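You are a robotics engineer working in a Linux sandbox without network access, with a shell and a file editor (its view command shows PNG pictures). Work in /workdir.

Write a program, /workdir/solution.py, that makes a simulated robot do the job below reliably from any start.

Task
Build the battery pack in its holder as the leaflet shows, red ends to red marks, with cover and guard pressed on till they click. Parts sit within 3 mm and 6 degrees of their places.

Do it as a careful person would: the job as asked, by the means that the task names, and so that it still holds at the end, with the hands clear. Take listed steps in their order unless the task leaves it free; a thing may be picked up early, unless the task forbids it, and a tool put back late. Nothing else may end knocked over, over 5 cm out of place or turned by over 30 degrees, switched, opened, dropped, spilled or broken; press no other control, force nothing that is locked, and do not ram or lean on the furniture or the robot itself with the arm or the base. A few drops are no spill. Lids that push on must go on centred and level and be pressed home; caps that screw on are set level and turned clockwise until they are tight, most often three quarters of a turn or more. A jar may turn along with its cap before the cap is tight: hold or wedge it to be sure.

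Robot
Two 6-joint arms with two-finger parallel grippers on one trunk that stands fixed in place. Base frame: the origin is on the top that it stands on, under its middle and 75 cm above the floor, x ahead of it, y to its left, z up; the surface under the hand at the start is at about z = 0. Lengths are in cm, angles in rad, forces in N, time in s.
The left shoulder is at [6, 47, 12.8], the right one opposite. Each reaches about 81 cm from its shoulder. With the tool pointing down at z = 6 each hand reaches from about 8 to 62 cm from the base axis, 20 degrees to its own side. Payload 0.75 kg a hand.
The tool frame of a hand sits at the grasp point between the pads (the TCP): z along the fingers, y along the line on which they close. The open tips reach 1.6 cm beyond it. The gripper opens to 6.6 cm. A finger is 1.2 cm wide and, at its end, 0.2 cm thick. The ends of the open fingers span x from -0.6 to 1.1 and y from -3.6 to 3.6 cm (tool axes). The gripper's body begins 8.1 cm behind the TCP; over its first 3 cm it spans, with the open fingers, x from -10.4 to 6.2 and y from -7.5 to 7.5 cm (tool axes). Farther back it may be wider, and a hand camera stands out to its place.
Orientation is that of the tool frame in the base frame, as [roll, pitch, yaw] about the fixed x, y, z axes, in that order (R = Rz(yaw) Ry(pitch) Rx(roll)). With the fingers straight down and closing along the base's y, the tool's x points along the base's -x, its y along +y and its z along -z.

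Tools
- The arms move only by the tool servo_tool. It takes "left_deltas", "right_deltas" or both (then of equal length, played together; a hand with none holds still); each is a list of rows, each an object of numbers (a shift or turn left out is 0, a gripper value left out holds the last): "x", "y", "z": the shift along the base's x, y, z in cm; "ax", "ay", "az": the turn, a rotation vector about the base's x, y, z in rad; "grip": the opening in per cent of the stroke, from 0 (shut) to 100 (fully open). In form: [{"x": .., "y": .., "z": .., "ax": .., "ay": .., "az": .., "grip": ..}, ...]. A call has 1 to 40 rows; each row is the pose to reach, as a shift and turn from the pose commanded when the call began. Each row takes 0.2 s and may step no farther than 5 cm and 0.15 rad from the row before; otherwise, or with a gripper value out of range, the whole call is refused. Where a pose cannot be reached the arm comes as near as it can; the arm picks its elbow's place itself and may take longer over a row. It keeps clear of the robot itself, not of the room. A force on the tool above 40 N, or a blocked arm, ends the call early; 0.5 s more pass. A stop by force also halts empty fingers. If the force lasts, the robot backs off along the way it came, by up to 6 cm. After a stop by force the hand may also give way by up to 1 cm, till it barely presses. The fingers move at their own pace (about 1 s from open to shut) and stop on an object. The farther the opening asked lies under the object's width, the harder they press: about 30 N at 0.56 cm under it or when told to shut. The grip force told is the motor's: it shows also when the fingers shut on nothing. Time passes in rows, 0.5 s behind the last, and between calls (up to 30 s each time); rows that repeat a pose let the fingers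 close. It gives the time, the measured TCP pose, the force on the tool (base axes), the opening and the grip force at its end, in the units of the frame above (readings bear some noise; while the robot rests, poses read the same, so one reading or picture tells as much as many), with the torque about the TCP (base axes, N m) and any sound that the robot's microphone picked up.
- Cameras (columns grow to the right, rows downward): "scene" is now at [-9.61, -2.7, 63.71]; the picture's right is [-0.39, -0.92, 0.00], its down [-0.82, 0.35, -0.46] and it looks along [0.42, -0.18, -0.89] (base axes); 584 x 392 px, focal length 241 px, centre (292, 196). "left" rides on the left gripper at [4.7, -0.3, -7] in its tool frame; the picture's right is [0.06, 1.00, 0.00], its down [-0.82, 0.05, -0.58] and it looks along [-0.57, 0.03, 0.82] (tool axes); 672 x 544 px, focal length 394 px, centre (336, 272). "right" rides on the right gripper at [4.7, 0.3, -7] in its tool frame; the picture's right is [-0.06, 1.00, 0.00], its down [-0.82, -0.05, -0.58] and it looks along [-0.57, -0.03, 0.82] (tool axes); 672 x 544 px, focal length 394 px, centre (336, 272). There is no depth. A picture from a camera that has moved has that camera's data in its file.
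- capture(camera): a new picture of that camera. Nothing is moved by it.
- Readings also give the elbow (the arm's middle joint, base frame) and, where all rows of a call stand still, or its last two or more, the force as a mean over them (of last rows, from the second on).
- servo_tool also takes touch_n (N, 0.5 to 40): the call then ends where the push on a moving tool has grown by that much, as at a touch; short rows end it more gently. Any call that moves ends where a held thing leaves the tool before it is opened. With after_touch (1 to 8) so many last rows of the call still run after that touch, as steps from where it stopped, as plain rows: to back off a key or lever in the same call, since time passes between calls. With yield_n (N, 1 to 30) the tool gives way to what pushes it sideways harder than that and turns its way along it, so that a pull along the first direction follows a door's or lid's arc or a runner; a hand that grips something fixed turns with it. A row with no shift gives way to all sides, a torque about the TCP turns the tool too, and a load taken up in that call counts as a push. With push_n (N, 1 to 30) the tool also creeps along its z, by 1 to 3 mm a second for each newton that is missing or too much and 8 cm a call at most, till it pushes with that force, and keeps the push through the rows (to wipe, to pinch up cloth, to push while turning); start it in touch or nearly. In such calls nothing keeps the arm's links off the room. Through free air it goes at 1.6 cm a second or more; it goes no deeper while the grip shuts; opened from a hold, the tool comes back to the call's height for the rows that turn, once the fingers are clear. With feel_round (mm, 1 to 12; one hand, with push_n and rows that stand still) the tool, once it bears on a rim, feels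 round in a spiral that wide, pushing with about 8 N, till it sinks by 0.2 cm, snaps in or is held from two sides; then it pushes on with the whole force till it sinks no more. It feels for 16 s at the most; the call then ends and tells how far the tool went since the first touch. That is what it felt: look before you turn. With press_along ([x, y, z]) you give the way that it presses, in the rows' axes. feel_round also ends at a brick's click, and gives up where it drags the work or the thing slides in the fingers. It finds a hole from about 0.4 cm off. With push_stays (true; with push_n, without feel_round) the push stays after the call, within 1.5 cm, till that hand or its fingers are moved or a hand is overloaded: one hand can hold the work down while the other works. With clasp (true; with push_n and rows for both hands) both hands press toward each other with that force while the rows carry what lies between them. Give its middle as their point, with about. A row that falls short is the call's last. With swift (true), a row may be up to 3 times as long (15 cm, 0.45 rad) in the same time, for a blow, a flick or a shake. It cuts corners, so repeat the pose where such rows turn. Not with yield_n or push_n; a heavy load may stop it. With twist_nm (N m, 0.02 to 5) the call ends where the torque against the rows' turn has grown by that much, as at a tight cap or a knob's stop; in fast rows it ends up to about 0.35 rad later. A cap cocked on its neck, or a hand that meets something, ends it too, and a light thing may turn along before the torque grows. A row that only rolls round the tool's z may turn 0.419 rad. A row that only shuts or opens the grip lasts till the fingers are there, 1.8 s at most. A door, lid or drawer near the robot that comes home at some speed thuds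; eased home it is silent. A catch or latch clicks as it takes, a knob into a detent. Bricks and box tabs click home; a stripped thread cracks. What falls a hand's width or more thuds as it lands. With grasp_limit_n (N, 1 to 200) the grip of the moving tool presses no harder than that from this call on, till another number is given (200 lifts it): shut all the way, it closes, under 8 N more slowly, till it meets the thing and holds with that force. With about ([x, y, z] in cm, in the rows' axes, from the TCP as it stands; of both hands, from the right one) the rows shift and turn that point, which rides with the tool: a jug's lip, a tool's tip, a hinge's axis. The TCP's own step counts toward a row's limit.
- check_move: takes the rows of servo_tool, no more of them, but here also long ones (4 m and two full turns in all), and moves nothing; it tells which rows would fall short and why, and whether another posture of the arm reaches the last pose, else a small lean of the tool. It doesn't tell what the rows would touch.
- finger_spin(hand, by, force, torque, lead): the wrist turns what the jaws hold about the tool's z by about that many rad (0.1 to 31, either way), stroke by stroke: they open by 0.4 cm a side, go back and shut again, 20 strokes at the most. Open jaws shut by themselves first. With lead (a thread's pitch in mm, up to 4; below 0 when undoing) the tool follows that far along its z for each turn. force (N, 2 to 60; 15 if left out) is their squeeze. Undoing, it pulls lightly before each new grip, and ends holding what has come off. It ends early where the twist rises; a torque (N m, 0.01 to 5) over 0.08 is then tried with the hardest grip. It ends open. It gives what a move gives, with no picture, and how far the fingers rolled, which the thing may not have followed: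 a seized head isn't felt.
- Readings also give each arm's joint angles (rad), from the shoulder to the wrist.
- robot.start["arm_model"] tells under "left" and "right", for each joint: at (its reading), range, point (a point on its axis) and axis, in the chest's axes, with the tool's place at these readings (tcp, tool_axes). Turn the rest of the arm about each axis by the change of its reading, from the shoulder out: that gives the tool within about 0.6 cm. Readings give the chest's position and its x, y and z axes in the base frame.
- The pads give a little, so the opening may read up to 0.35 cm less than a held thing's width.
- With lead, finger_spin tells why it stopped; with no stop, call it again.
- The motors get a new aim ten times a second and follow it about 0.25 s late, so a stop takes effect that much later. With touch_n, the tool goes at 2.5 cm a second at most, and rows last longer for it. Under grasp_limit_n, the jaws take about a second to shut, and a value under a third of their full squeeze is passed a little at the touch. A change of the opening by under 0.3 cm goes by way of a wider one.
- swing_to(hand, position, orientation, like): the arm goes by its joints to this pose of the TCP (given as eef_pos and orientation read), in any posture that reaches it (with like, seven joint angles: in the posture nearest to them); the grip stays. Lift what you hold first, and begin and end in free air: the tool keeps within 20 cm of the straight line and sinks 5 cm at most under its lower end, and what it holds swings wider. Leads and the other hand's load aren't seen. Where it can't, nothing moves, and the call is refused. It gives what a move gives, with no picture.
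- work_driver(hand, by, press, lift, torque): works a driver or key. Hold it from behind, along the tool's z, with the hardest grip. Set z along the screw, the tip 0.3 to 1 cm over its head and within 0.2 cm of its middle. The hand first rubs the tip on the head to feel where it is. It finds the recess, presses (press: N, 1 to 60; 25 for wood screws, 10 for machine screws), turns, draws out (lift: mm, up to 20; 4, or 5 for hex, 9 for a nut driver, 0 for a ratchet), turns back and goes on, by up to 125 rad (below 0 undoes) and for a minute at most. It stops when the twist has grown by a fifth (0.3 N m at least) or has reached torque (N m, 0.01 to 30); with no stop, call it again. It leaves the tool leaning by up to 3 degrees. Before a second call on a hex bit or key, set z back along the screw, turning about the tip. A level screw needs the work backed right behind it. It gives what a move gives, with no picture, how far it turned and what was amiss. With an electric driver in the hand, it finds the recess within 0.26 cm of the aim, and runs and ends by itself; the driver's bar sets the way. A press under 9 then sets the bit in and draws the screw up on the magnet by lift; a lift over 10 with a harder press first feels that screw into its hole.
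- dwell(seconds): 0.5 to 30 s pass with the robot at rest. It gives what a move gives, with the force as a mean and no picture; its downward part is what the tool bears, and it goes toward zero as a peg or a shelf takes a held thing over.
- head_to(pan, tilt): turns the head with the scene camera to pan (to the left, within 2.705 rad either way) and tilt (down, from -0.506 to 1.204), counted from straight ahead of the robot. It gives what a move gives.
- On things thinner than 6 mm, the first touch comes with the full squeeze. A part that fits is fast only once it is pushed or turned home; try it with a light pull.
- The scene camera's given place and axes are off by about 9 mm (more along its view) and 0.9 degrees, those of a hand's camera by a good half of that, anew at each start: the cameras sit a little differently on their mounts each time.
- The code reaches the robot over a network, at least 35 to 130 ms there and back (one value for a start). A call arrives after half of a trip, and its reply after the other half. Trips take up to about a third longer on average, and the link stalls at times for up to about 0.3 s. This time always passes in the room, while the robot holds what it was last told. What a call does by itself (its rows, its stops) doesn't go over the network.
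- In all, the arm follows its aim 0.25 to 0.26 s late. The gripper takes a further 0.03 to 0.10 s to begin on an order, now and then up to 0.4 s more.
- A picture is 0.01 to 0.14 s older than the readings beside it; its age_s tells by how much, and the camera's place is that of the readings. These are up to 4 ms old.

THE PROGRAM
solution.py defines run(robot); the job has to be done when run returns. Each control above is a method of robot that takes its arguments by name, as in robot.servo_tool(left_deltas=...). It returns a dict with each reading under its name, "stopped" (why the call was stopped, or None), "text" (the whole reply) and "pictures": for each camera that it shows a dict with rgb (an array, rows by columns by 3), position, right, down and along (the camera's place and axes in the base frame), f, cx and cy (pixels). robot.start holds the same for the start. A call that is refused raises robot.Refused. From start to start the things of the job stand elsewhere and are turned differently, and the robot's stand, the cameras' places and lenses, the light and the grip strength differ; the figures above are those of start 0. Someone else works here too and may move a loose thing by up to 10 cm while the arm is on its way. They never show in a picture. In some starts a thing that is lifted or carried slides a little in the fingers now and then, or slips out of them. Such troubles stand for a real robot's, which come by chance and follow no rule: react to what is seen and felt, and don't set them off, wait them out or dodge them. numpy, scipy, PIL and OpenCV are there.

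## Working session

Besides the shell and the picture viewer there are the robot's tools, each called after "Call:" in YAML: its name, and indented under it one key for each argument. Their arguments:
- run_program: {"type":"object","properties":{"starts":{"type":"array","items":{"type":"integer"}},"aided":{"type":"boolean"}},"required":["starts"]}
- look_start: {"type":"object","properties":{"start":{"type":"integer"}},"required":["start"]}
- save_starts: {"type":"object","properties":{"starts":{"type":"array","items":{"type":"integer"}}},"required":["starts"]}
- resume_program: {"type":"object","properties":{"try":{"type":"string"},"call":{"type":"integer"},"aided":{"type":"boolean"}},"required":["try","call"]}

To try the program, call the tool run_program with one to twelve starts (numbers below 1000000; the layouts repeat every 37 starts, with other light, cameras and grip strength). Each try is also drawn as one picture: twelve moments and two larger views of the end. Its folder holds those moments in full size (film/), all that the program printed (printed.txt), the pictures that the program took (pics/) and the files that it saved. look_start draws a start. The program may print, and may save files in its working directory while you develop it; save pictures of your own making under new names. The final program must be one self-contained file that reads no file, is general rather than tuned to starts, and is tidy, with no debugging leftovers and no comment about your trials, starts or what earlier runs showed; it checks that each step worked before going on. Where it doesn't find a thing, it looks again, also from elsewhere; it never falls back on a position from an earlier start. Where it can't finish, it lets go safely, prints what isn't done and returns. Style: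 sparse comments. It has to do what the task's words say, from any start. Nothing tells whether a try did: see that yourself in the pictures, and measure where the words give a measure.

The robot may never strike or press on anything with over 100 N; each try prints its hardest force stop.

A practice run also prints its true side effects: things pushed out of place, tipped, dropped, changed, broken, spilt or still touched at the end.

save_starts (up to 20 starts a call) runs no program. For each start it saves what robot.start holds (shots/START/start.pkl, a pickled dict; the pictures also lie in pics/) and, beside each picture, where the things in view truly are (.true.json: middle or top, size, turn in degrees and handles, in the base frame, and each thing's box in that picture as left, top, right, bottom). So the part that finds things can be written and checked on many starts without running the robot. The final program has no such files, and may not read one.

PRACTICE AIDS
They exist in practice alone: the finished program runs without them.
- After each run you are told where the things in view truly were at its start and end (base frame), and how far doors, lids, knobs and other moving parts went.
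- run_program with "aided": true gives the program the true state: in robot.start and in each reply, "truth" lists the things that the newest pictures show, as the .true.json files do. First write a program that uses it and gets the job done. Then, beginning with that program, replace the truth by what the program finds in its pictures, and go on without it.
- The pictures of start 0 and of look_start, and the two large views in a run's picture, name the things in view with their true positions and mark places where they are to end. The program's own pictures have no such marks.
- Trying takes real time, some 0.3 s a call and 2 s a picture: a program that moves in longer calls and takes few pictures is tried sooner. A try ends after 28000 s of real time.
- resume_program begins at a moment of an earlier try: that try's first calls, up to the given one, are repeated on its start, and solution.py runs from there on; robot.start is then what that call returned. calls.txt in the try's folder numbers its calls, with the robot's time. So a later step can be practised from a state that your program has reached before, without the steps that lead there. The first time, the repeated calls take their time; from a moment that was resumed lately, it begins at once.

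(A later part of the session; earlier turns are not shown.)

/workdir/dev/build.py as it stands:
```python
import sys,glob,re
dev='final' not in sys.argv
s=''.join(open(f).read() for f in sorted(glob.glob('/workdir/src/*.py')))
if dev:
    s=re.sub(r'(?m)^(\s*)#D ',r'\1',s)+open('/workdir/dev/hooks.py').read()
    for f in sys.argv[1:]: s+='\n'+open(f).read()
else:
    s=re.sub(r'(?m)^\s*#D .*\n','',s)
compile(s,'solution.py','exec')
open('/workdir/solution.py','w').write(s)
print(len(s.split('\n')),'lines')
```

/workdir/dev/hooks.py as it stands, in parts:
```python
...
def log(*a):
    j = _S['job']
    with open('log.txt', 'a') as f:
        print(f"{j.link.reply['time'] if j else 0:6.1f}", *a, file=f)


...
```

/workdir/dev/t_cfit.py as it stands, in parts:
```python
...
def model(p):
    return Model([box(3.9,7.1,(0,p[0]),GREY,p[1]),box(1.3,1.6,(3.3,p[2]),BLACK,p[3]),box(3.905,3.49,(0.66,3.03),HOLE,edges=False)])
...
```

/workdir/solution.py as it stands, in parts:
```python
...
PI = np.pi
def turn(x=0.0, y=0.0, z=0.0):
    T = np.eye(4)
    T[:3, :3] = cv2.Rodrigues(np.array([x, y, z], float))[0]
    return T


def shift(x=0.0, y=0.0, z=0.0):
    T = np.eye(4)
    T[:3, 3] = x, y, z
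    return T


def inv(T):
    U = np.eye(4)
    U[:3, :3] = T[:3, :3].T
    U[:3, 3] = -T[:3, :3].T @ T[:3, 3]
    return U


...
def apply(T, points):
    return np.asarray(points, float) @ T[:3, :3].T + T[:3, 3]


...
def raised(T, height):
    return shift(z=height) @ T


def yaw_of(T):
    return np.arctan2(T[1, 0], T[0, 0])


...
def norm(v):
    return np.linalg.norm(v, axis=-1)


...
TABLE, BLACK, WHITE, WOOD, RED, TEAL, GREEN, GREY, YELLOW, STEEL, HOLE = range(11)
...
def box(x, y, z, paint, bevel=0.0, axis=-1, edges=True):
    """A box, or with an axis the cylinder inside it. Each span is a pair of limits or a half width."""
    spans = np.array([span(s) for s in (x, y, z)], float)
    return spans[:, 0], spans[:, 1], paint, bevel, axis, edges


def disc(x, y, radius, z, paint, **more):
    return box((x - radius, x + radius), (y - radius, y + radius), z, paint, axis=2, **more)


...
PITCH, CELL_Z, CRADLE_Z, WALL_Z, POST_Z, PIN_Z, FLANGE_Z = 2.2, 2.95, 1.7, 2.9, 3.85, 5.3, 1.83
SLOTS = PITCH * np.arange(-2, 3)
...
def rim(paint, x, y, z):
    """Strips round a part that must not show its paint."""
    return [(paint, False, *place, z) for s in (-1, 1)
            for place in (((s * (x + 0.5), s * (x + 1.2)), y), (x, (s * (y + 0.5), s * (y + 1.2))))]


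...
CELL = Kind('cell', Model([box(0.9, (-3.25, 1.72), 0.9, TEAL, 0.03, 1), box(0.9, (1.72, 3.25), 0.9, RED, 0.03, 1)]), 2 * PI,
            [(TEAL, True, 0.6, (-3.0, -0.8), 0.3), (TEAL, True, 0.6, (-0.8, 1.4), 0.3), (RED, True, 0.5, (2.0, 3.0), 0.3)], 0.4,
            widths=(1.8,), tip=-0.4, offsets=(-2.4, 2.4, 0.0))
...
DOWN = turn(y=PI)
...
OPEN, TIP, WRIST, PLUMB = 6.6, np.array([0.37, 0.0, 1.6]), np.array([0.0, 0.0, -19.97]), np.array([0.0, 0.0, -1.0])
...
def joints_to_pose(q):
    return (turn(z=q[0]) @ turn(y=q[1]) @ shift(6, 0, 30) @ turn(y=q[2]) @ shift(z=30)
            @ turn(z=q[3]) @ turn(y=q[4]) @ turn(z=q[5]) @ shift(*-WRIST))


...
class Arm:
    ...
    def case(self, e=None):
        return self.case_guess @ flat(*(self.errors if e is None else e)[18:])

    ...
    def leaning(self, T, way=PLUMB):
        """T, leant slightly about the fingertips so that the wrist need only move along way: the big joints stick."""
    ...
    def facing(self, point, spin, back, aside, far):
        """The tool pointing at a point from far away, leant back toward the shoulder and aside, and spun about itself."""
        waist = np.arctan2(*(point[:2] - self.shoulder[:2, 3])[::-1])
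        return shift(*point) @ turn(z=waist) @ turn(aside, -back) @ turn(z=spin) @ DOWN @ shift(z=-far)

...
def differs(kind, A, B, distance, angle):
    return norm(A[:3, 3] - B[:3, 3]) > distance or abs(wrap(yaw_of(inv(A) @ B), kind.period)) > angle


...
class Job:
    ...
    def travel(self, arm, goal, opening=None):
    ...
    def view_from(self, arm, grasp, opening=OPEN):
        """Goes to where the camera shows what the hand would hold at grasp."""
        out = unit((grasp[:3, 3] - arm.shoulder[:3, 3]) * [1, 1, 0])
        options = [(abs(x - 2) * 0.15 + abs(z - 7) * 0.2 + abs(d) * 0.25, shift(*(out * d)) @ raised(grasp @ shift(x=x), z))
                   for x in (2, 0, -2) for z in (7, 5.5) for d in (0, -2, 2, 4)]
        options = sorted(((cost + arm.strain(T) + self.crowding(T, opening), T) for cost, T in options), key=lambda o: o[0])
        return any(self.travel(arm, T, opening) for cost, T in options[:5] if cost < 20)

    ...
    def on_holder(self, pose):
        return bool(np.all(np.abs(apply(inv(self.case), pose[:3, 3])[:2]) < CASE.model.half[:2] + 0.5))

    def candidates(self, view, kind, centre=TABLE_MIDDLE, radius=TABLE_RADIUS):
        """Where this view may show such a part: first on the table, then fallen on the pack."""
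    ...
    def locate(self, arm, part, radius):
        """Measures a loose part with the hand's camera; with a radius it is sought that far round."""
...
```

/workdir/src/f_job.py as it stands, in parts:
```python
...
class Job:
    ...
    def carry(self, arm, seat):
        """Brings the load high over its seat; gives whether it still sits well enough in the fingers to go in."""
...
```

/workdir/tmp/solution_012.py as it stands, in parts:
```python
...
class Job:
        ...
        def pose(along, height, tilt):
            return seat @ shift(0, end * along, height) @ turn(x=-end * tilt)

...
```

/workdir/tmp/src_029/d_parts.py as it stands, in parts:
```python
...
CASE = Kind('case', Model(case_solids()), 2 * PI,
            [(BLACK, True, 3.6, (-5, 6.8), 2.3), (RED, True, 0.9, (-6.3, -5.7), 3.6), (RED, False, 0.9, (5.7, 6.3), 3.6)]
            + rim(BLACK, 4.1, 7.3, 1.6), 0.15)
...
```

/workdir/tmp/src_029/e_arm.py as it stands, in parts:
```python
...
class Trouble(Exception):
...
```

```bash
cd /workdir && cp solution.py tmp/final_b.py && awk 'length>120 && !/#D/ {print FILENAME":"FNR":"$0}' src/*.py
```

```text
src/c_vision.py:167:FINGER = np.array([(-2.168, 0.566, -4.0), (-0.113, 0.0, 1.6), (0.856, 0.0, 1.64), (0.856, 0.18, 1.64), (1.595, 1.746, -2.0)])
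src/c_vision.py:213:        T = T @ to_pose(-np.linalg.solve(told + stiffness, (slope.T * w) @ miss + stiffness @ to_vector(inv(prior) @ T)))
src/d_parts.py:17:        solids += [box((s * 3.95, s * 5.14), 6.11, (1.2, 1.67), WHITE), box(3.94, (s * 7.12, s * 8.3), (1.2, 1.67), WHITE),
src/d_parts.py:20:                   box(1.19, (s * 5.57, s * 6.48), (WALL_Z, POST_Z), paint), disc(0, s * 6.0, 0.235, (POST_Z, 5.15), paint)]
src/d_parts.py:36:            [(BLACK, True, 3.6, (-5, 6.8), 2.3), (RED, True, 0.9, (-6.3, -5.7), 3.6), (RED, False, 0.9, (5.7, 6.3), 3.6)]
src/d_parts.py:38:CELL = Kind('cell', Model([box(0.9, (-3.25, 1.72), 0.9, TEAL, 0.03, 1), box(0.9, (1.72, 3.25), 0.9, RED, 0.03, 1)]), 2 * PI,
src/d_parts.py:39:            [(TEAL, True, 0.6, (-3.0, -0.8), 0.3), (TEAL, True, 0.6, (-0.8, 1.4), 0.3), (RED, True, 0.5, (2.0, 3.0), 0.3)], 0.4,
src/d_parts.py:48:             [(GREEN, True, 1.8, (-3.8, 6.3), 0.2), (RED, True, 1.3, (-5.2, -4.3), 0.4)] + rim(GREEN, 2.1, 6.6, 0.1), 0.15,
src/d_parts.py:98:    """Distance from the leaflets, negative behind their feet: long straight edges where the table gives way to paper."""
src/e_arm.py:12:ERROR_SIGMA = np.r_[0.015, 0.015, 0.015, 0.05, 0.03, 0.03, [0.3] * 3, [0.009] * 3, [0.08] * 3, [0.004] * 3, 3.0, 3.0, 0.1]
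src/e_arm.py:166:        self.sightings.append((self.joints(), inv(found.pose) @ view.pose, np.linalg.cholesky(np.linalg.inv(scatter)).T))
src/e_arm.py:171:                trust @ to_vector(seen @ inv(self.true_pose(q, e) @ self.mount) @ self.case(e)) for q, seen, trust in recent])
src/e_arm.py:230:            targets += line(targets[-1] if targets else start, self.shoulder @ joints_to_pose(turned + play * (slack - self.slack)), 4.8)
src/e_arm.py:268:            ahead = self.leaning(shift(*-way * max(0, left - step)) @ goal, way) if steer else shift(*way * min(left, step)) @ here
src/e_arm.py:303:        """The tool pointing at a point from far away, leant back toward the shoulder and aside, and spun about itself."""
src/f_job.py:51:        return [(p.kind.model, p.pose) for p in self.loose if p is not but] + [(self.pack, self.case)] * (self.case is not None)
src/f_job.py:109:        options = [(abs(x - 2) * 0.15 + abs(z - 7) * 0.2 + abs(d) * 0.25, shift(*(out * d)) @ raised(grasp @ shift(x=x), z))
src/f_job.py:111:        options = sorted(((cost + arm.strain(T) + self.crowding(T, opening), T) for cost, T in options), key=lambda o: o[0])
src/f_job.py:144:        for (x, y, yaw), arm in itertools.product(((20, 4, 0), (20, 26, 0), (30, 6, 2.6), (28, 28, 2.6), (26, 46, 0.5)), self.arms):
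src/f_job.py:153:            parts = [Part(kind, p) for p in self.candidates(view, kind) if all(differs(kind, p, q, 2, 0.4) for q in refuted)]
src/f_job.py:157:                    self.loose += [part] + [p for p in parts[:5] if kind is CELL and p is not part and not self.on_holder(p.pose)]
src/f_job.py:178:            if not self.travel(arm, arm.facing(apply(arm.case(), [0, 0, 2.5]), *stance), OPEN - 0.7 * (len(arm.sightings) % 3)):
src/f_job.py:183:                fits = [fit(view, self.pack, p, spread(2, 2, 2, 0.1, 0.1, 0.1), reaches=(30, 20, 12, 7, 4, 2.5)) for p in starts]
src/f_job.py:212:        self.solids = case_solids(sides[-1]) + [disc(side * MARK_X, y, 0.7, (2.0, 2.06), RED) for y, side in zip(SLOTS, sides)]
src/f_job.py:223:            fits = [fit(view, kind.model, p, in_own_axes(p, stiffness), [(self.pack, case)], (18, 10, 6, 3.5, 2.5)[not rough:]) for p in poses]
src/f_job.py:245:            if best.quality > 0.55 and all(differs(kind, best.pose, arm.case() @ seat, 0.9, 0.3) for k, seat in self.seated if k is kind):
src/f_job.py:263:            if self.view_from(arm, arm.facing(part.pose[:3, 3], spin, 0, 0, part.kind.tip + 2.5)) and self.locate(arm, part, 13):
src/f_job.py:268:        """Measures the held part in the fingers and the case under it; gives the case's pose, or None without the part."""
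src/f_job.py:275:                       in_own_axes(part.held, spread(0.6, 0.06, 0.5, give / 15, give, 0.012)), [(self.pack, case)], (14, 8, 4, 2.5))
src/f_job.py:278:        for z, (x, pitch) in itertools.product((0, 0.6), ((0, 0), (0, 0.22), (0, -0.22), (0, 0.48), (0, -0.48), (0.7, 0), (-0.7, 0))):
src/f_job.py:323:                opening = width + (1.6 + 4 * abs(skew[0, 1]) if kind is not CELL else 0.5 if self.on_holder(part.pose) else 1.0)
src/f_job.py:332:            hold = shift(*kind.model.middle) @ turn(z=flip + (1 - side) * PI / 2) @ turn(y=lean) @ DOWN @ shift(*-TIP) @ shift(z=0.3)
src/f_job.py:472:        """Lowers the load gently over its guides and presses it home; where it catches, it is lifted and tried again."""
src/f_job.py:517:                goals.append((arm.strain(T) + self.crowding(T, 4.0) + 4 * abs(tilt), raised(T, 2.5 - arm.bulk(T)[:, 2].min())))
src/f_job.py:528:            if looks == 2 or not self.travel(arm, arm.facing(apply(arm.case() @ seat, [0, 0, 1]), *stance, half + 3.5), OPEN):
src/f_job.py:578:            part.pose = flat(*part.pose[:2, 3], yaw_of(part.pose), min(part.pose[2, 3], 3.5 if self.on_holder(part.pose) else 0.5))
src/f_job.py:589:            part = max(parts, key=lambda p: 100 * p.handled + min(norm(p.pose[:2, 3] - arm.shoulder[:2, 3]) for arm in self.arms))
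```

```bash
cd /workdir && cat > tmp/wrap.py <<'E'
import glob
S={f:open(f).read() for f in sorted(glob.glob('/workdir/src/*.py'))}
def sub(a,b):
    hit=[f for f in S if a in S[f]]
    assert len(hit)==1 and S[hit[0]].count(a)==1,(a,hit)
    S[hit[0]]=S[hit[0]].replace(a,b)
def brk(text):
    # '¶' marks a break inside brackets; the rest is aligned with the innermost open bracket
    a=text.replace('¶',' ')
    hit=[f for f in S if a in S[f]]
    assert len(hit)==1 and S[hit[0]].count(a)==1,(a,hit)
    s=S[hit[0]]; i=s.index(a)+text.index('¶')
    depth=0; j=i
    while True:
        j-=1
        if s[j] in ')]}': depth+=1
        elif s[j] in '([{':
            if depth==0: break
            depth-=1
    col=j-s.rfind('\n',0,j)
    S[hit[0]]=s[:i]+'\n'+' '*col+s[i+1:]
for t in ['(0.856, 0.0, 1.64),¶(0.856, 0.18, 1.64)',
 'np.linalg.solve(told + stiffness,¶(slope.T * w) @ miss',
 '(1.2, 1.67), WHITE),¶box(3.94, (s * 7.12',
 '(WALL_Z, POST_Z), paint),¶disc(0, s * 6.0',
 '(-6.3, -5.7), 3.6),¶(RED, False, 0.9',
 '(-0.8, 1.4), 0.3),¶(RED, True, 0.5',
 '0.03, 1),¶box(0.9, (1.72, 3.25)',
 '(-5.2, -4.3), 0.4)]¶+ rim(GREEN',
 '[0.009] * 3,¶[0.08] * 3',
 'inv(found.pose) @ view.pose,¶np.linalg.cholesky',
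 'targets[-1] if targets else start,¶self.shoulder @ joints_to_pose(turned',
 'abs(d) * 0.25,¶shift(*(out * d)) @ raised(grasp',
 'for cost, T in options),¶key=lambda o: o[0])',
 'in self.candidates(view, kind)¶if all(differs(kind, p, q, 2, 0.4)',
 '[p for p in parts[:5]¶if kind is CELL',
 '[0, 0, 2.5]), *stance),¶OPEN - 0.7',
 'reaches=(30, 20, 12, 7, 4, 2.5))¶for p in starts]',
 '(2.0, 2.06), RED)¶for y, side in zip(SLOTS, sides)]',
 '[(self.pack, case)],¶(18, 10, 6, 3.5, 2.5)[not rough:])',
 'seat, 0.9, 0.3)¶for k, seat in self.seated if k is kind):',
 'give, 0.012)),¶[(self.pack, case)], (14, 8, 4, 2.5))',
 'if kind is not CELL else¶0.5 if self.on_holder(part.pose) else 1.0)',
 '+ 4 * abs(tilt),¶raised(T, 2.5 -',
 'yaw_of(part.pose),¶min(part.pose[2, 3], 3.5',
 '100 * p.handled +¶min(norm(p.pose[:2, 3]'.replace(' +¶','¶+ '),
 'self.case(e))¶for q, seen, trust in recent])',
 ]: brk(t)
sub('"""Distance from the leaflets, negative behind their feet: long straight edges where the table gives way to paper."""','"""Distance from the leaflets, negative behind their feet: long straight edges between table and paper."""')
sub('"""The tool pointing at a point from far away, leant back toward the shoulder and aside, and spun about itself."""','"""The tool pointing at a point from far away, leant toward the shoulder and aside, and spun about itself."""')
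sub('"""Measures the held part in the fingers and the case under it; gives the case\'s pose, or None without the part."""','"""Measures the held part and the case under it; gives the case\'s pose, or None if the part is not seen."""')
sub('"""Lowers the load gently over its guides and presses it home; where it catches, it is lifted and tried again."""','"""Lowers the load gently over its guides and presses it home; if it catches, lifts it and tries again."""')
sub('''            ahead = self.leaning(shift(*-way * max(0, left - step)) @ goal, way) if steer else shift(*way * min(left, step)) @ here
''','''            ahead = (self.leaning(shift(*-way * max(0, left - step)) @ goal, way) if steer else
                     shift(*way * min(left, step)) @ here)
''')
sub('''        return [(p.kind.model, p.pose) for p in self.loose if p is not but] + [(self.pack, self.case)] * (self.case is not None)
''','''        return ([(p.kind.model, p.pose) for p in self.loose if p is not but]
                + [(self.pack, self.case)] * (self.case is not None))
''')
sub('''        for (x, y, yaw), arm in itertools.product(((20, 4, 0), (20, 26, 0), (30, 6, 2.6), (28, 28, 2.6), (26, 46, 0.5)), self.arms):
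''','''        for (x, y, yaw), arm in itertools.product(
                ((20, 4, 0), (20, 26, 0), (30, 6, 2.6), (28, 28, 2.6), (26, 46, 0.5)), self.arms):
''')
sub('''            if self.view_from(arm, arm.facing(part.pose[:3, 3], spin, 0, 0, part.kind.tip + 2.5)) and self.locate(arm, part, 13):
''','''            if (self.view_from(arm, arm.facing(part.pose[:3, 3], spin, 0, 0, part.kind.tip + 2.5))
                    and self.locate(arm, part, 13)):
''')
sub('''        for z, (x, pitch) in itertools.product((0, 0.6), ((0, 0), (0, 0.22), (0, -0.22), (0, 0.48), (0, -0.48), (0.7, 0), (-0.7, 0))):
''','''        for z, (x, pitch) in itertools.product(
                (0, 0.6), ((0, 0), (0, 0.22), (0, -0.22), (0, 0.48), (0, -0.48), (0.7, 0), (-0.7, 0))):
''')
sub('''            hold = shift(*kind.model.middle) @ turn(z=flip + (1 - side) * PI / 2) @ turn(y=lean) @ DOWN @ shift(*-TIP) @ shift(z=0.3)
''','''            hold = (shift(*kind.model.middle) @ turn(z=flip + (1 - side) * PI / 2) @ turn(y=lean)
                    @ DOWN @ shift(*-TIP) @ shift(z=0.3))
''')
sub('''            if looks == 2 or not self.travel(arm, arm.facing(apply(arm.case() @ seat, [0, 0, 1]), *stance, half + 3.5), OPEN):
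''','''            if looks == 2 or not self.travel(
                    arm, arm.facing(apply(arm.case() @ seat, [0, 0, 1]), *stance, half + 3.5), OPEN):
''')
for f in S: open(f,'w').write(S[f])
E
python3 tmp/wrap.py && python3 dev/build.py final && python3 - <<'E'
import ast
def d(p):
    t=ast.parse(open(p).read())
    for n in ast.walk(t):
        if isinstance(n,(ast.FunctionDef,ast.ClassDef,ast.Module)) and ast.get_docstring(n): n.body=n.body[1:]
    return ast.dump(t)
print('same code:',d('/workdir/solution.py')==d('/workdir/tmp/final_b.py'))
L=open('/workdir/solution.py').read().split('\n'); print(max(map(len,L)),[l for l in L if len(l)>120])
E
diff tmp/final_b.py solution.py | grep '^>' | head -90
```

```text
1514 lines
same code: True
120 []
> FINGER = np.array([(-2.168, 0.566, -4.0), (-0.113, 0.0, 1.6), (0.856, 0.0, 1.64),
>                    (0.856, 0.18, 1.64), (1.595, 1.746, -2.0)])
>         T = T @ to_pose(-np.linalg.solve(told + stiffness,
>                                          (slope.T * w) @ miss + stiffness @ to_vector(inv(prior) @ T)))
>         solids += [box((s * 3.95, s * 5.14), 6.11, (1.2, 1.67), WHITE),
>                    box(3.94, (s * 7.12, s * 8.3), (1.2, 1.67), WHITE),
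>                    box(1.19, (s * 5.57, s * 6.48), (WALL_Z, POST_Z), paint),
>                    disc(0, s * 6.0, 0.235, (POST_Z, 5.15), paint)]
>             [(BLACK, True, 3.6, (-5, 6.8), 2.3), (RED, True, 0.9, (-6.3, -5.7), 3.6),
>              (RED, False, 0.9, (5.7, 6.3), 3.6)]
> CELL = Kind('cell', Model([box(0.9, (-3.25, 1.72), 0.9, TEAL, 0.03, 1),
>                            box(0.9, (1.72, 3.25), 0.9, RED, 0.03, 1)]), 2 * PI,
>             [(TEAL, True, 0.6, (-3.0, -0.8), 0.3), (TEAL, True, 0.6, (-0.8, 1.4), 0.3),
>              (RED, True, 0.5, (2.0, 3.0), 0.3)], 0.4,
>              [(GREEN, True, 1.8, (-3.8, 6.3), 0.2), (RED, True, 1.3, (-5.2, -4.3), 0.4)]
>              + rim(GREEN, 2.1, 6.6, 0.1), 0.15,
>     """Distance from the leaflets, negative behind their feet: long straight edges between table and paper."""
> ERROR_SIGMA = np.r_[0.015, 0.015, 0.015, 0.05, 0.03, 0.03, [0.3] * 3, [0.009] * 3,
>                     [0.08] * 3, [0.004] * 3, 3.0, 3.0, 0.1]
>         self.sightings.append((self.joints(), inv(found.pose) @ view.pose,
>                                np.linalg.cholesky(np.linalg.inv(scatter)).T))
>                 trust @ to_vector(seen @ inv(self.true_pose(q, e) @ self.mount) @ self.case(e))
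>                                                        for q, seen, trust in recent])
>             targets += line(targets[-1] if targets else start,
>                             self.shoulder @ joints_to_pose(turned + play * (slack - self.slack)), 4.8)
>             ahead = (self.leaning(shift(*-way * max(0, left - step)) @ goal, way) if steer else
>                      shift(*way * min(left, step)) @ here)
>         """The tool pointing at a point from far away, leant toward the shoulder and aside, and spun about itself."""
>         return ([(p.kind.model, p.pose) for p in self.loose if p is not but]
>                 + [(self.pack, self.case)] * (self.case is not None))
>         options = [(abs(x - 2) * 0.15 + abs(z - 7) * 0.2 + abs(d) * 0.25,
>                     shift(*(out * d)) @ raised(grasp @ shift(x=x), z))
>         options = sorted(((cost + arm.strain(T) + self.crowding(T, opening), T) for cost, T in options),
>                          key=lambda o: o[0])
>         for (x, y, yaw), arm in itertools.product(
>                 ((20, 4, 0), (20, 26, 0), (30, 6, 2.6), (28, 28, 2.6), (26, 46, 0.5)), self.arms):
>             parts = [Part(kind, p) for p in self.candidates(view, kind)
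>                      if all(differs(kind, p, q, 2, 0.4) for q in refuted)]
>                     self.loose += [part] + [p for p in parts[:5]
>                                             if kind is CELL and p is not part and not self.on_holder(p.pose)]
>             if not self.travel(arm, arm.facing(apply(arm.case(), [0, 0, 2.5]), *stance),
>                                OPEN - 0.7 * (len(arm.sightings) % 3)):
>                 fits = [fit(view, self.pack, p, spread(2, 2, 2, 0.1, 0.1, 0.1), reaches=(30, 20, 12, 7, 4, 2.5))
>                         for p in starts]
>         self.solids = case_solids(sides[-1]) + [disc(side * MARK_X, y, 0.7, (2.0, 2.06), RED)
>                                                 for y, side in zip(SLOTS, sides)]
>             fits = [fit(view, kind.model, p, in_own_axes(p, stiffness), [(self.pack, case)],
>                         (18, 10, 6, 3.5, 2.5)[not rough:]) for p in poses]
>             if best.quality > 0.55 and all(differs(kind, best.pose, arm.case() @ seat, 0.9, 0.3)
>                                            for k, seat in self.seated if k is kind):
>             if (self.view_from(arm, arm.facing(part.pose[:3, 3], spin, 0, 0, part.kind.tip + 2.5))
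>                     and self.locate(arm, part, 13)):
>         """Measures the held part and the case under it; gives the case's pose, or None if the part is not seen."""
>                        in_own_axes(part.held, spread(0.6, 0.06, 0.5, give / 15, give, 0.012)),
>                        [(self.pack, case)], (14, 8, 4, 2.5))
>         for z, (x, pitch) in itertools.product(
>                 (0, 0.6), ((0, 0), (0, 0.22), (0, -0.22), (0, 0.48), (0, -0.48), (0.7, 0), (-0.7, 0))):
>                 opening = width + (1.6 + 4 * abs(skew[0, 1]) if kind is not CELL else
>                                    0.5 if self.on_holder(part.pose) else 1.0)
>             hold = (shift(*kind.model.middle) @ turn(z=flip + (1 - side) * PI / 2) @ turn(y=lean)
>                     @ DOWN @ shift(*-TIP) @ shift(z=0.3))
>         """Lowers the load gently over its guides and presses it home; if it catches, lifts it and tries again."""
>                 goals.append((arm.strain(T) + self.crowding(T, 4.0) + 4 * abs(tilt),
>                               raised(T, 2.5 - arm.bulk(T)[:, 2].min())))
>             if looks == 2 or not self.travel(
>                     arm, arm.facing(apply(arm.case() @ seat, [0, 0, 1]), *stance, half + 3.5), OPEN):
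>             part.pose = flat(*part.pose[:2, 3], yaw_of(part.pose),
>                              min(part.pose[2, 3], 3.5 if self.on_holder(part.pose) else 0.5))
>             part = max(parts, key=lambda p: 100 * p.handled
>                        + min(norm(p.pose[:2, 3] - arm.shoulder[:2, 3]) for arm in self.arms))
```

```bash
cd /workdir && python3 - <<'E'
p='src/e_arm.py'; s=open(p).read()
s=s.replace("\n"+" "*55+"for q, seen, trust in recent])","\n"+" "*16+"for q, seen, trust in recent])"); open(p,'w').write(s)
E
cat > dev/x_giveup.py <<'E'
_candidates = Job.candidates


def _blind(self, view, kind, *a, **k):
    if kind is CASE and view.arm is None:
        log('HIDDEN from scene camera')
        return []
    return _candidates(self, view, kind, *a, **k)


_lay = Job.lay_cell


def _give_up(self, arm, seat):
    if self.seated:
        self.carry(arm, seat)
        raise Trouble('test stop')
    return _lay(self, arm, seat)


Job.candidates = _blind
Job.lay_cell = _give_up
E
python3 dev/build.py dev/x_giveup.py
```

```text
1639 lines
```

Call:
run_program:
  starts: [104,112,100]
  aided: true

```text
start 104: the program ran to its end; ended at 201 s after 143 calls; force stops 0; side effects: none; picture: runs/030_start104/film.png
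truly, at the start (base frame, cm): battery cell middle [7.1, 26.9, 1.7], turned -66.0 degrees; battery cell middle [8.9, 22.7, 1.7], turned -66.0 degrees; battery cell middle [10.8, 18.5, 1.7], turned -66.0 degrees; battery cell middle [12.7, 14.3, 1.7], turned -66.0 degrees; battery cell middle [14.6, 10.1, 1.7], turned -66.0 degrees; cell clamp middle [25.5, 29.1, 0.5], turned -61.0 degrees; circuit board middle [21.3, -18.5, 1.0], turned 28.0 degrees; pack cover middle [40.3, -8.3, 2.8], turned 93.0 degrees; terminal guard middle [32.1, -39.9, 0.8], turned 4.0 degrees; lower pack case middle [27.0, 6.0, 3.3], turned -90.0 degrees; battery pack leaflet middle [56.5, 28.9, 13.3], turned -84.0 degrees; cell cradle middle [10.8, 18.5, 0.6], turned -66.0 degrees; stereo camera leaflet middle [59.1, -18.0, 13.3], turned 90.0 degrees
truly, at the end (base frame, cm): battery cell middle [7.1, 26.9, 1.7], turned -66.0 degrees; battery cell middle [26.9, 1.5, 2.9], turned 90.0 degrees; battery cell middle [10.8, 18.5, 1.7], turned -66.0 degrees; battery cell middle [12.7, 14.3, 1.7], turned -66.0 degrees; battery cell middle [32.3, 31.3, 0.9], turned -1.0 degrees; cell clamp middle [25.5, 29.1, 0.5], turned -61.0 degrees; circuit board middle [21.3, -18.5, 1.0], turned 28.0 degrees; pack cover middle [40.3, -8.3, 2.8], turned 93.0 degrees; terminal guard middle [32.1, -39.9, 0.8], turned 4.0 degrees; desktop computer plug middle [8.8, -71.0, 7.5], turned 90.0 degrees; cell cradle middle [10.8, 18.6, 0.6], turned -66.0 degrees; battery pack leaflet middle [56.5, 28.9, 13.3], turned -84.0 degrees; lower pack case middle [27.0, 5.9, 3.3], turned -90.0 degrees
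Stopped: test stop. Not put in: cell, cell, cell, cell, clamp, board, cover, guard.

start 112: the program ran to its end; ended at 197 s after 131 calls; force stops 0; side effects: none; picture: runs/030_start112/film.png
truly, at the start (base frame, cm): battery cell middle [22.8, 33.7, 1.7], turned -82.0 degrees; battery cell middle [23.5, 29.2, 1.7], turned -82.0 degrees; battery cell middle [24.1, 24.6, 1.7], turned -82.0 degrees; battery cell middle [24.8, 20.1, 1.7], turned -82.0 degrees; battery cell middle [25.4, 15.5, 1.7], turned -82.0 degrees; cell clamp middle [34.2, 35.4, 0.5], turned -116.0 degrees; circuit board middle [41.3, -3.5, 1.0], turned 63.0 degrees; pack cover middle [23.9, -29.2, 2.8], turned 47.0 degrees; terminal guard middle [26.3, -42.3, 0.8], turned 27.0 degrees; lower pack case middle [27.0, -4.0, 3.3], turned -90.0 degrees; battery pack leaflet middle [52.8, 29.0, 13.3], turned -93.0 degrees; cell cradle middle [24.1, 24.7, 0.6], turned -82.0 degrees; stereo camera leaflet middle [59.1, -28.0, 13.3], turned 90.0 degrees
truly, at the end (base frame, cm): battery cell middle [22.8, 33.8, 1.7], turned -82.0 degrees; battery cell middle [23.4, 29.3, 1.7], turned -82.0 degrees; battery cell middle [24.1, 24.7, 1.7], turned -82.0 degrees; battery cell middle [14.3, 14.0, 0.9], turned -180.0 degrees; battery cell middle [27.1, -8.4, 2.9], turned -90.0 degrees; cell clamp middle [34.2, 35.4, 0.5], turned -116.0 degrees; circuit board middle [41.3, -3.5, 1.0], turned 63.0 degrees; pack cover middle [23.9, -29.2, 2.8], turned 47.0 degrees; terminal guard middle [26.3, -42.3, 0.8], turned 27.0 degrees; cell cradle middle [24.1, 24.8, 0.6], turned -82.0 degrees; battery pack leaflet middle [52.8, 29.0, 13.3], turned -93.0 degrees; desktop computer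 plug middle [8.8, -81.0, 7.5], turned 90.0 degrees; stereo camera leaflet middle [59.1, -28.0, 13.3], turned 90.0 degrees
Stopped: test stop. Not put in: cell, cell, cell, cell, clamp, board, cover, guard.

start 100: the program ran to its end; ended at 193 s after 134 calls; force stops 0; side effects: none; picture: runs/030_start100/film.png
truly, at the start (base frame, cm): battery cell middle [24.2, 39.4, 1.7], turned -67.0 degrees; battery cell middle [25.9, 35.1, 1.7], turned -67.0 degrees; battery cell middle [27.7, 30.9, 1.7], turned -67.0 degrees; battery cell middle [29.5, 26.6, 1.7], turned -67.0 degrees; battery cell middle [31.2, 22.4, 1.7], turned -67.0 degrees; cell clamp middle [9.2, 31.0, 0.5], turned 143.0 degrees; circuit board middle [5.8, -20.3, 1.0], turned -130.0 degrees; pack cover middle [32.7, -18.4, 2.8], turned 154.0 degrees; terminal guard middle [26.7, -28.9, 0.8], turned -171.0 degrees; cell cradle middle [27.7, 30.9, 0.6], turned -67.0 degrees; battery pack leaflet middle [52.1, 34.1, 13.3], turned -81.0 degrees; stereo camera leaflet middle [54.1, -18.0, 13.3], turned 90.0 degrees; lower pack case middle [22.0, 6.0, 3.3], turned -90.0 degrees
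truly, at the end (base frame, cm): battery cell middle [22.1, 1.6, 2.9], turned 90.0 degrees; battery cell middle [26.0, 35.0, 1.7], turned -67.0 degrees; battery cell middle [27.7, 30.8, 1.7], turned -67.0 degrees; battery cell middle [19.1, 26.1, 0.9], turned -179.0 degrees; battery cell middle [31.3, 22.3, 1.7], turned -67.0 degrees; cell clamp middle [9.2, 31.0, 0.5], turned 143.0 degrees; circuit board middle [5.8, -20.3, 1.0], turned -130.0 degrees; pack cover middle [32.7, -18.4, 2.8], turned 154.0 degrees; terminal guard middle [26.7, -28.9, 0.8], turned -171.0 degrees; cell cradle middle [27.7, 30.9, 0.6], turned -67.0 degrees; battery pack leaflet middle [52.1, 34.1, 13.3], turned -81.0 degrees; stereo camera leaflet middle [54.1, -18.0, 13.3], turned 90.0 degrees; lower pack case middle [22.0, 6.0, 3.3], turned -90.0 degrees
Stopped: test stop. Not put in: cell, cell, cell, cell, clamp, board, cover, guard.
```

```bash
cd /workdir && python3 dev/build.py final && cp solution.py tmp/final_c.py && rm -rf tmp/src_final && cp -r src tmp/src_final && md5sum solution.py && grep -nE "dev_|log\(|truth|open\(|#D|test stop" solution.py; tail -14 solution.py
```

```text
1514 lines
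8ffe05456e7ca64b44324a45580c5fa5  solution.py
539:    blue, mask = np.log(view.relative + 0.05) @ np.float32([-1, 0, 1]), np.zeros((MAP_SIZE, MAP_SIZE), np.uint8)
                    self.set_down(arm)
                except Dropped:
                    self.let_go(arm, 1.2)
            self.park(arm)


def run(robot):
    job = Job(robot)
    for step in (job.build, job.clear_away):
        try:
            step()
        except (Trouble, robot.Refused) as trouble:
            missing = ', '.join(kind.name for kind in ORDER[len(job.seated):])
            print(f'Stopped: {trouble}. Not put in: {missing or "nothing"}.')
```

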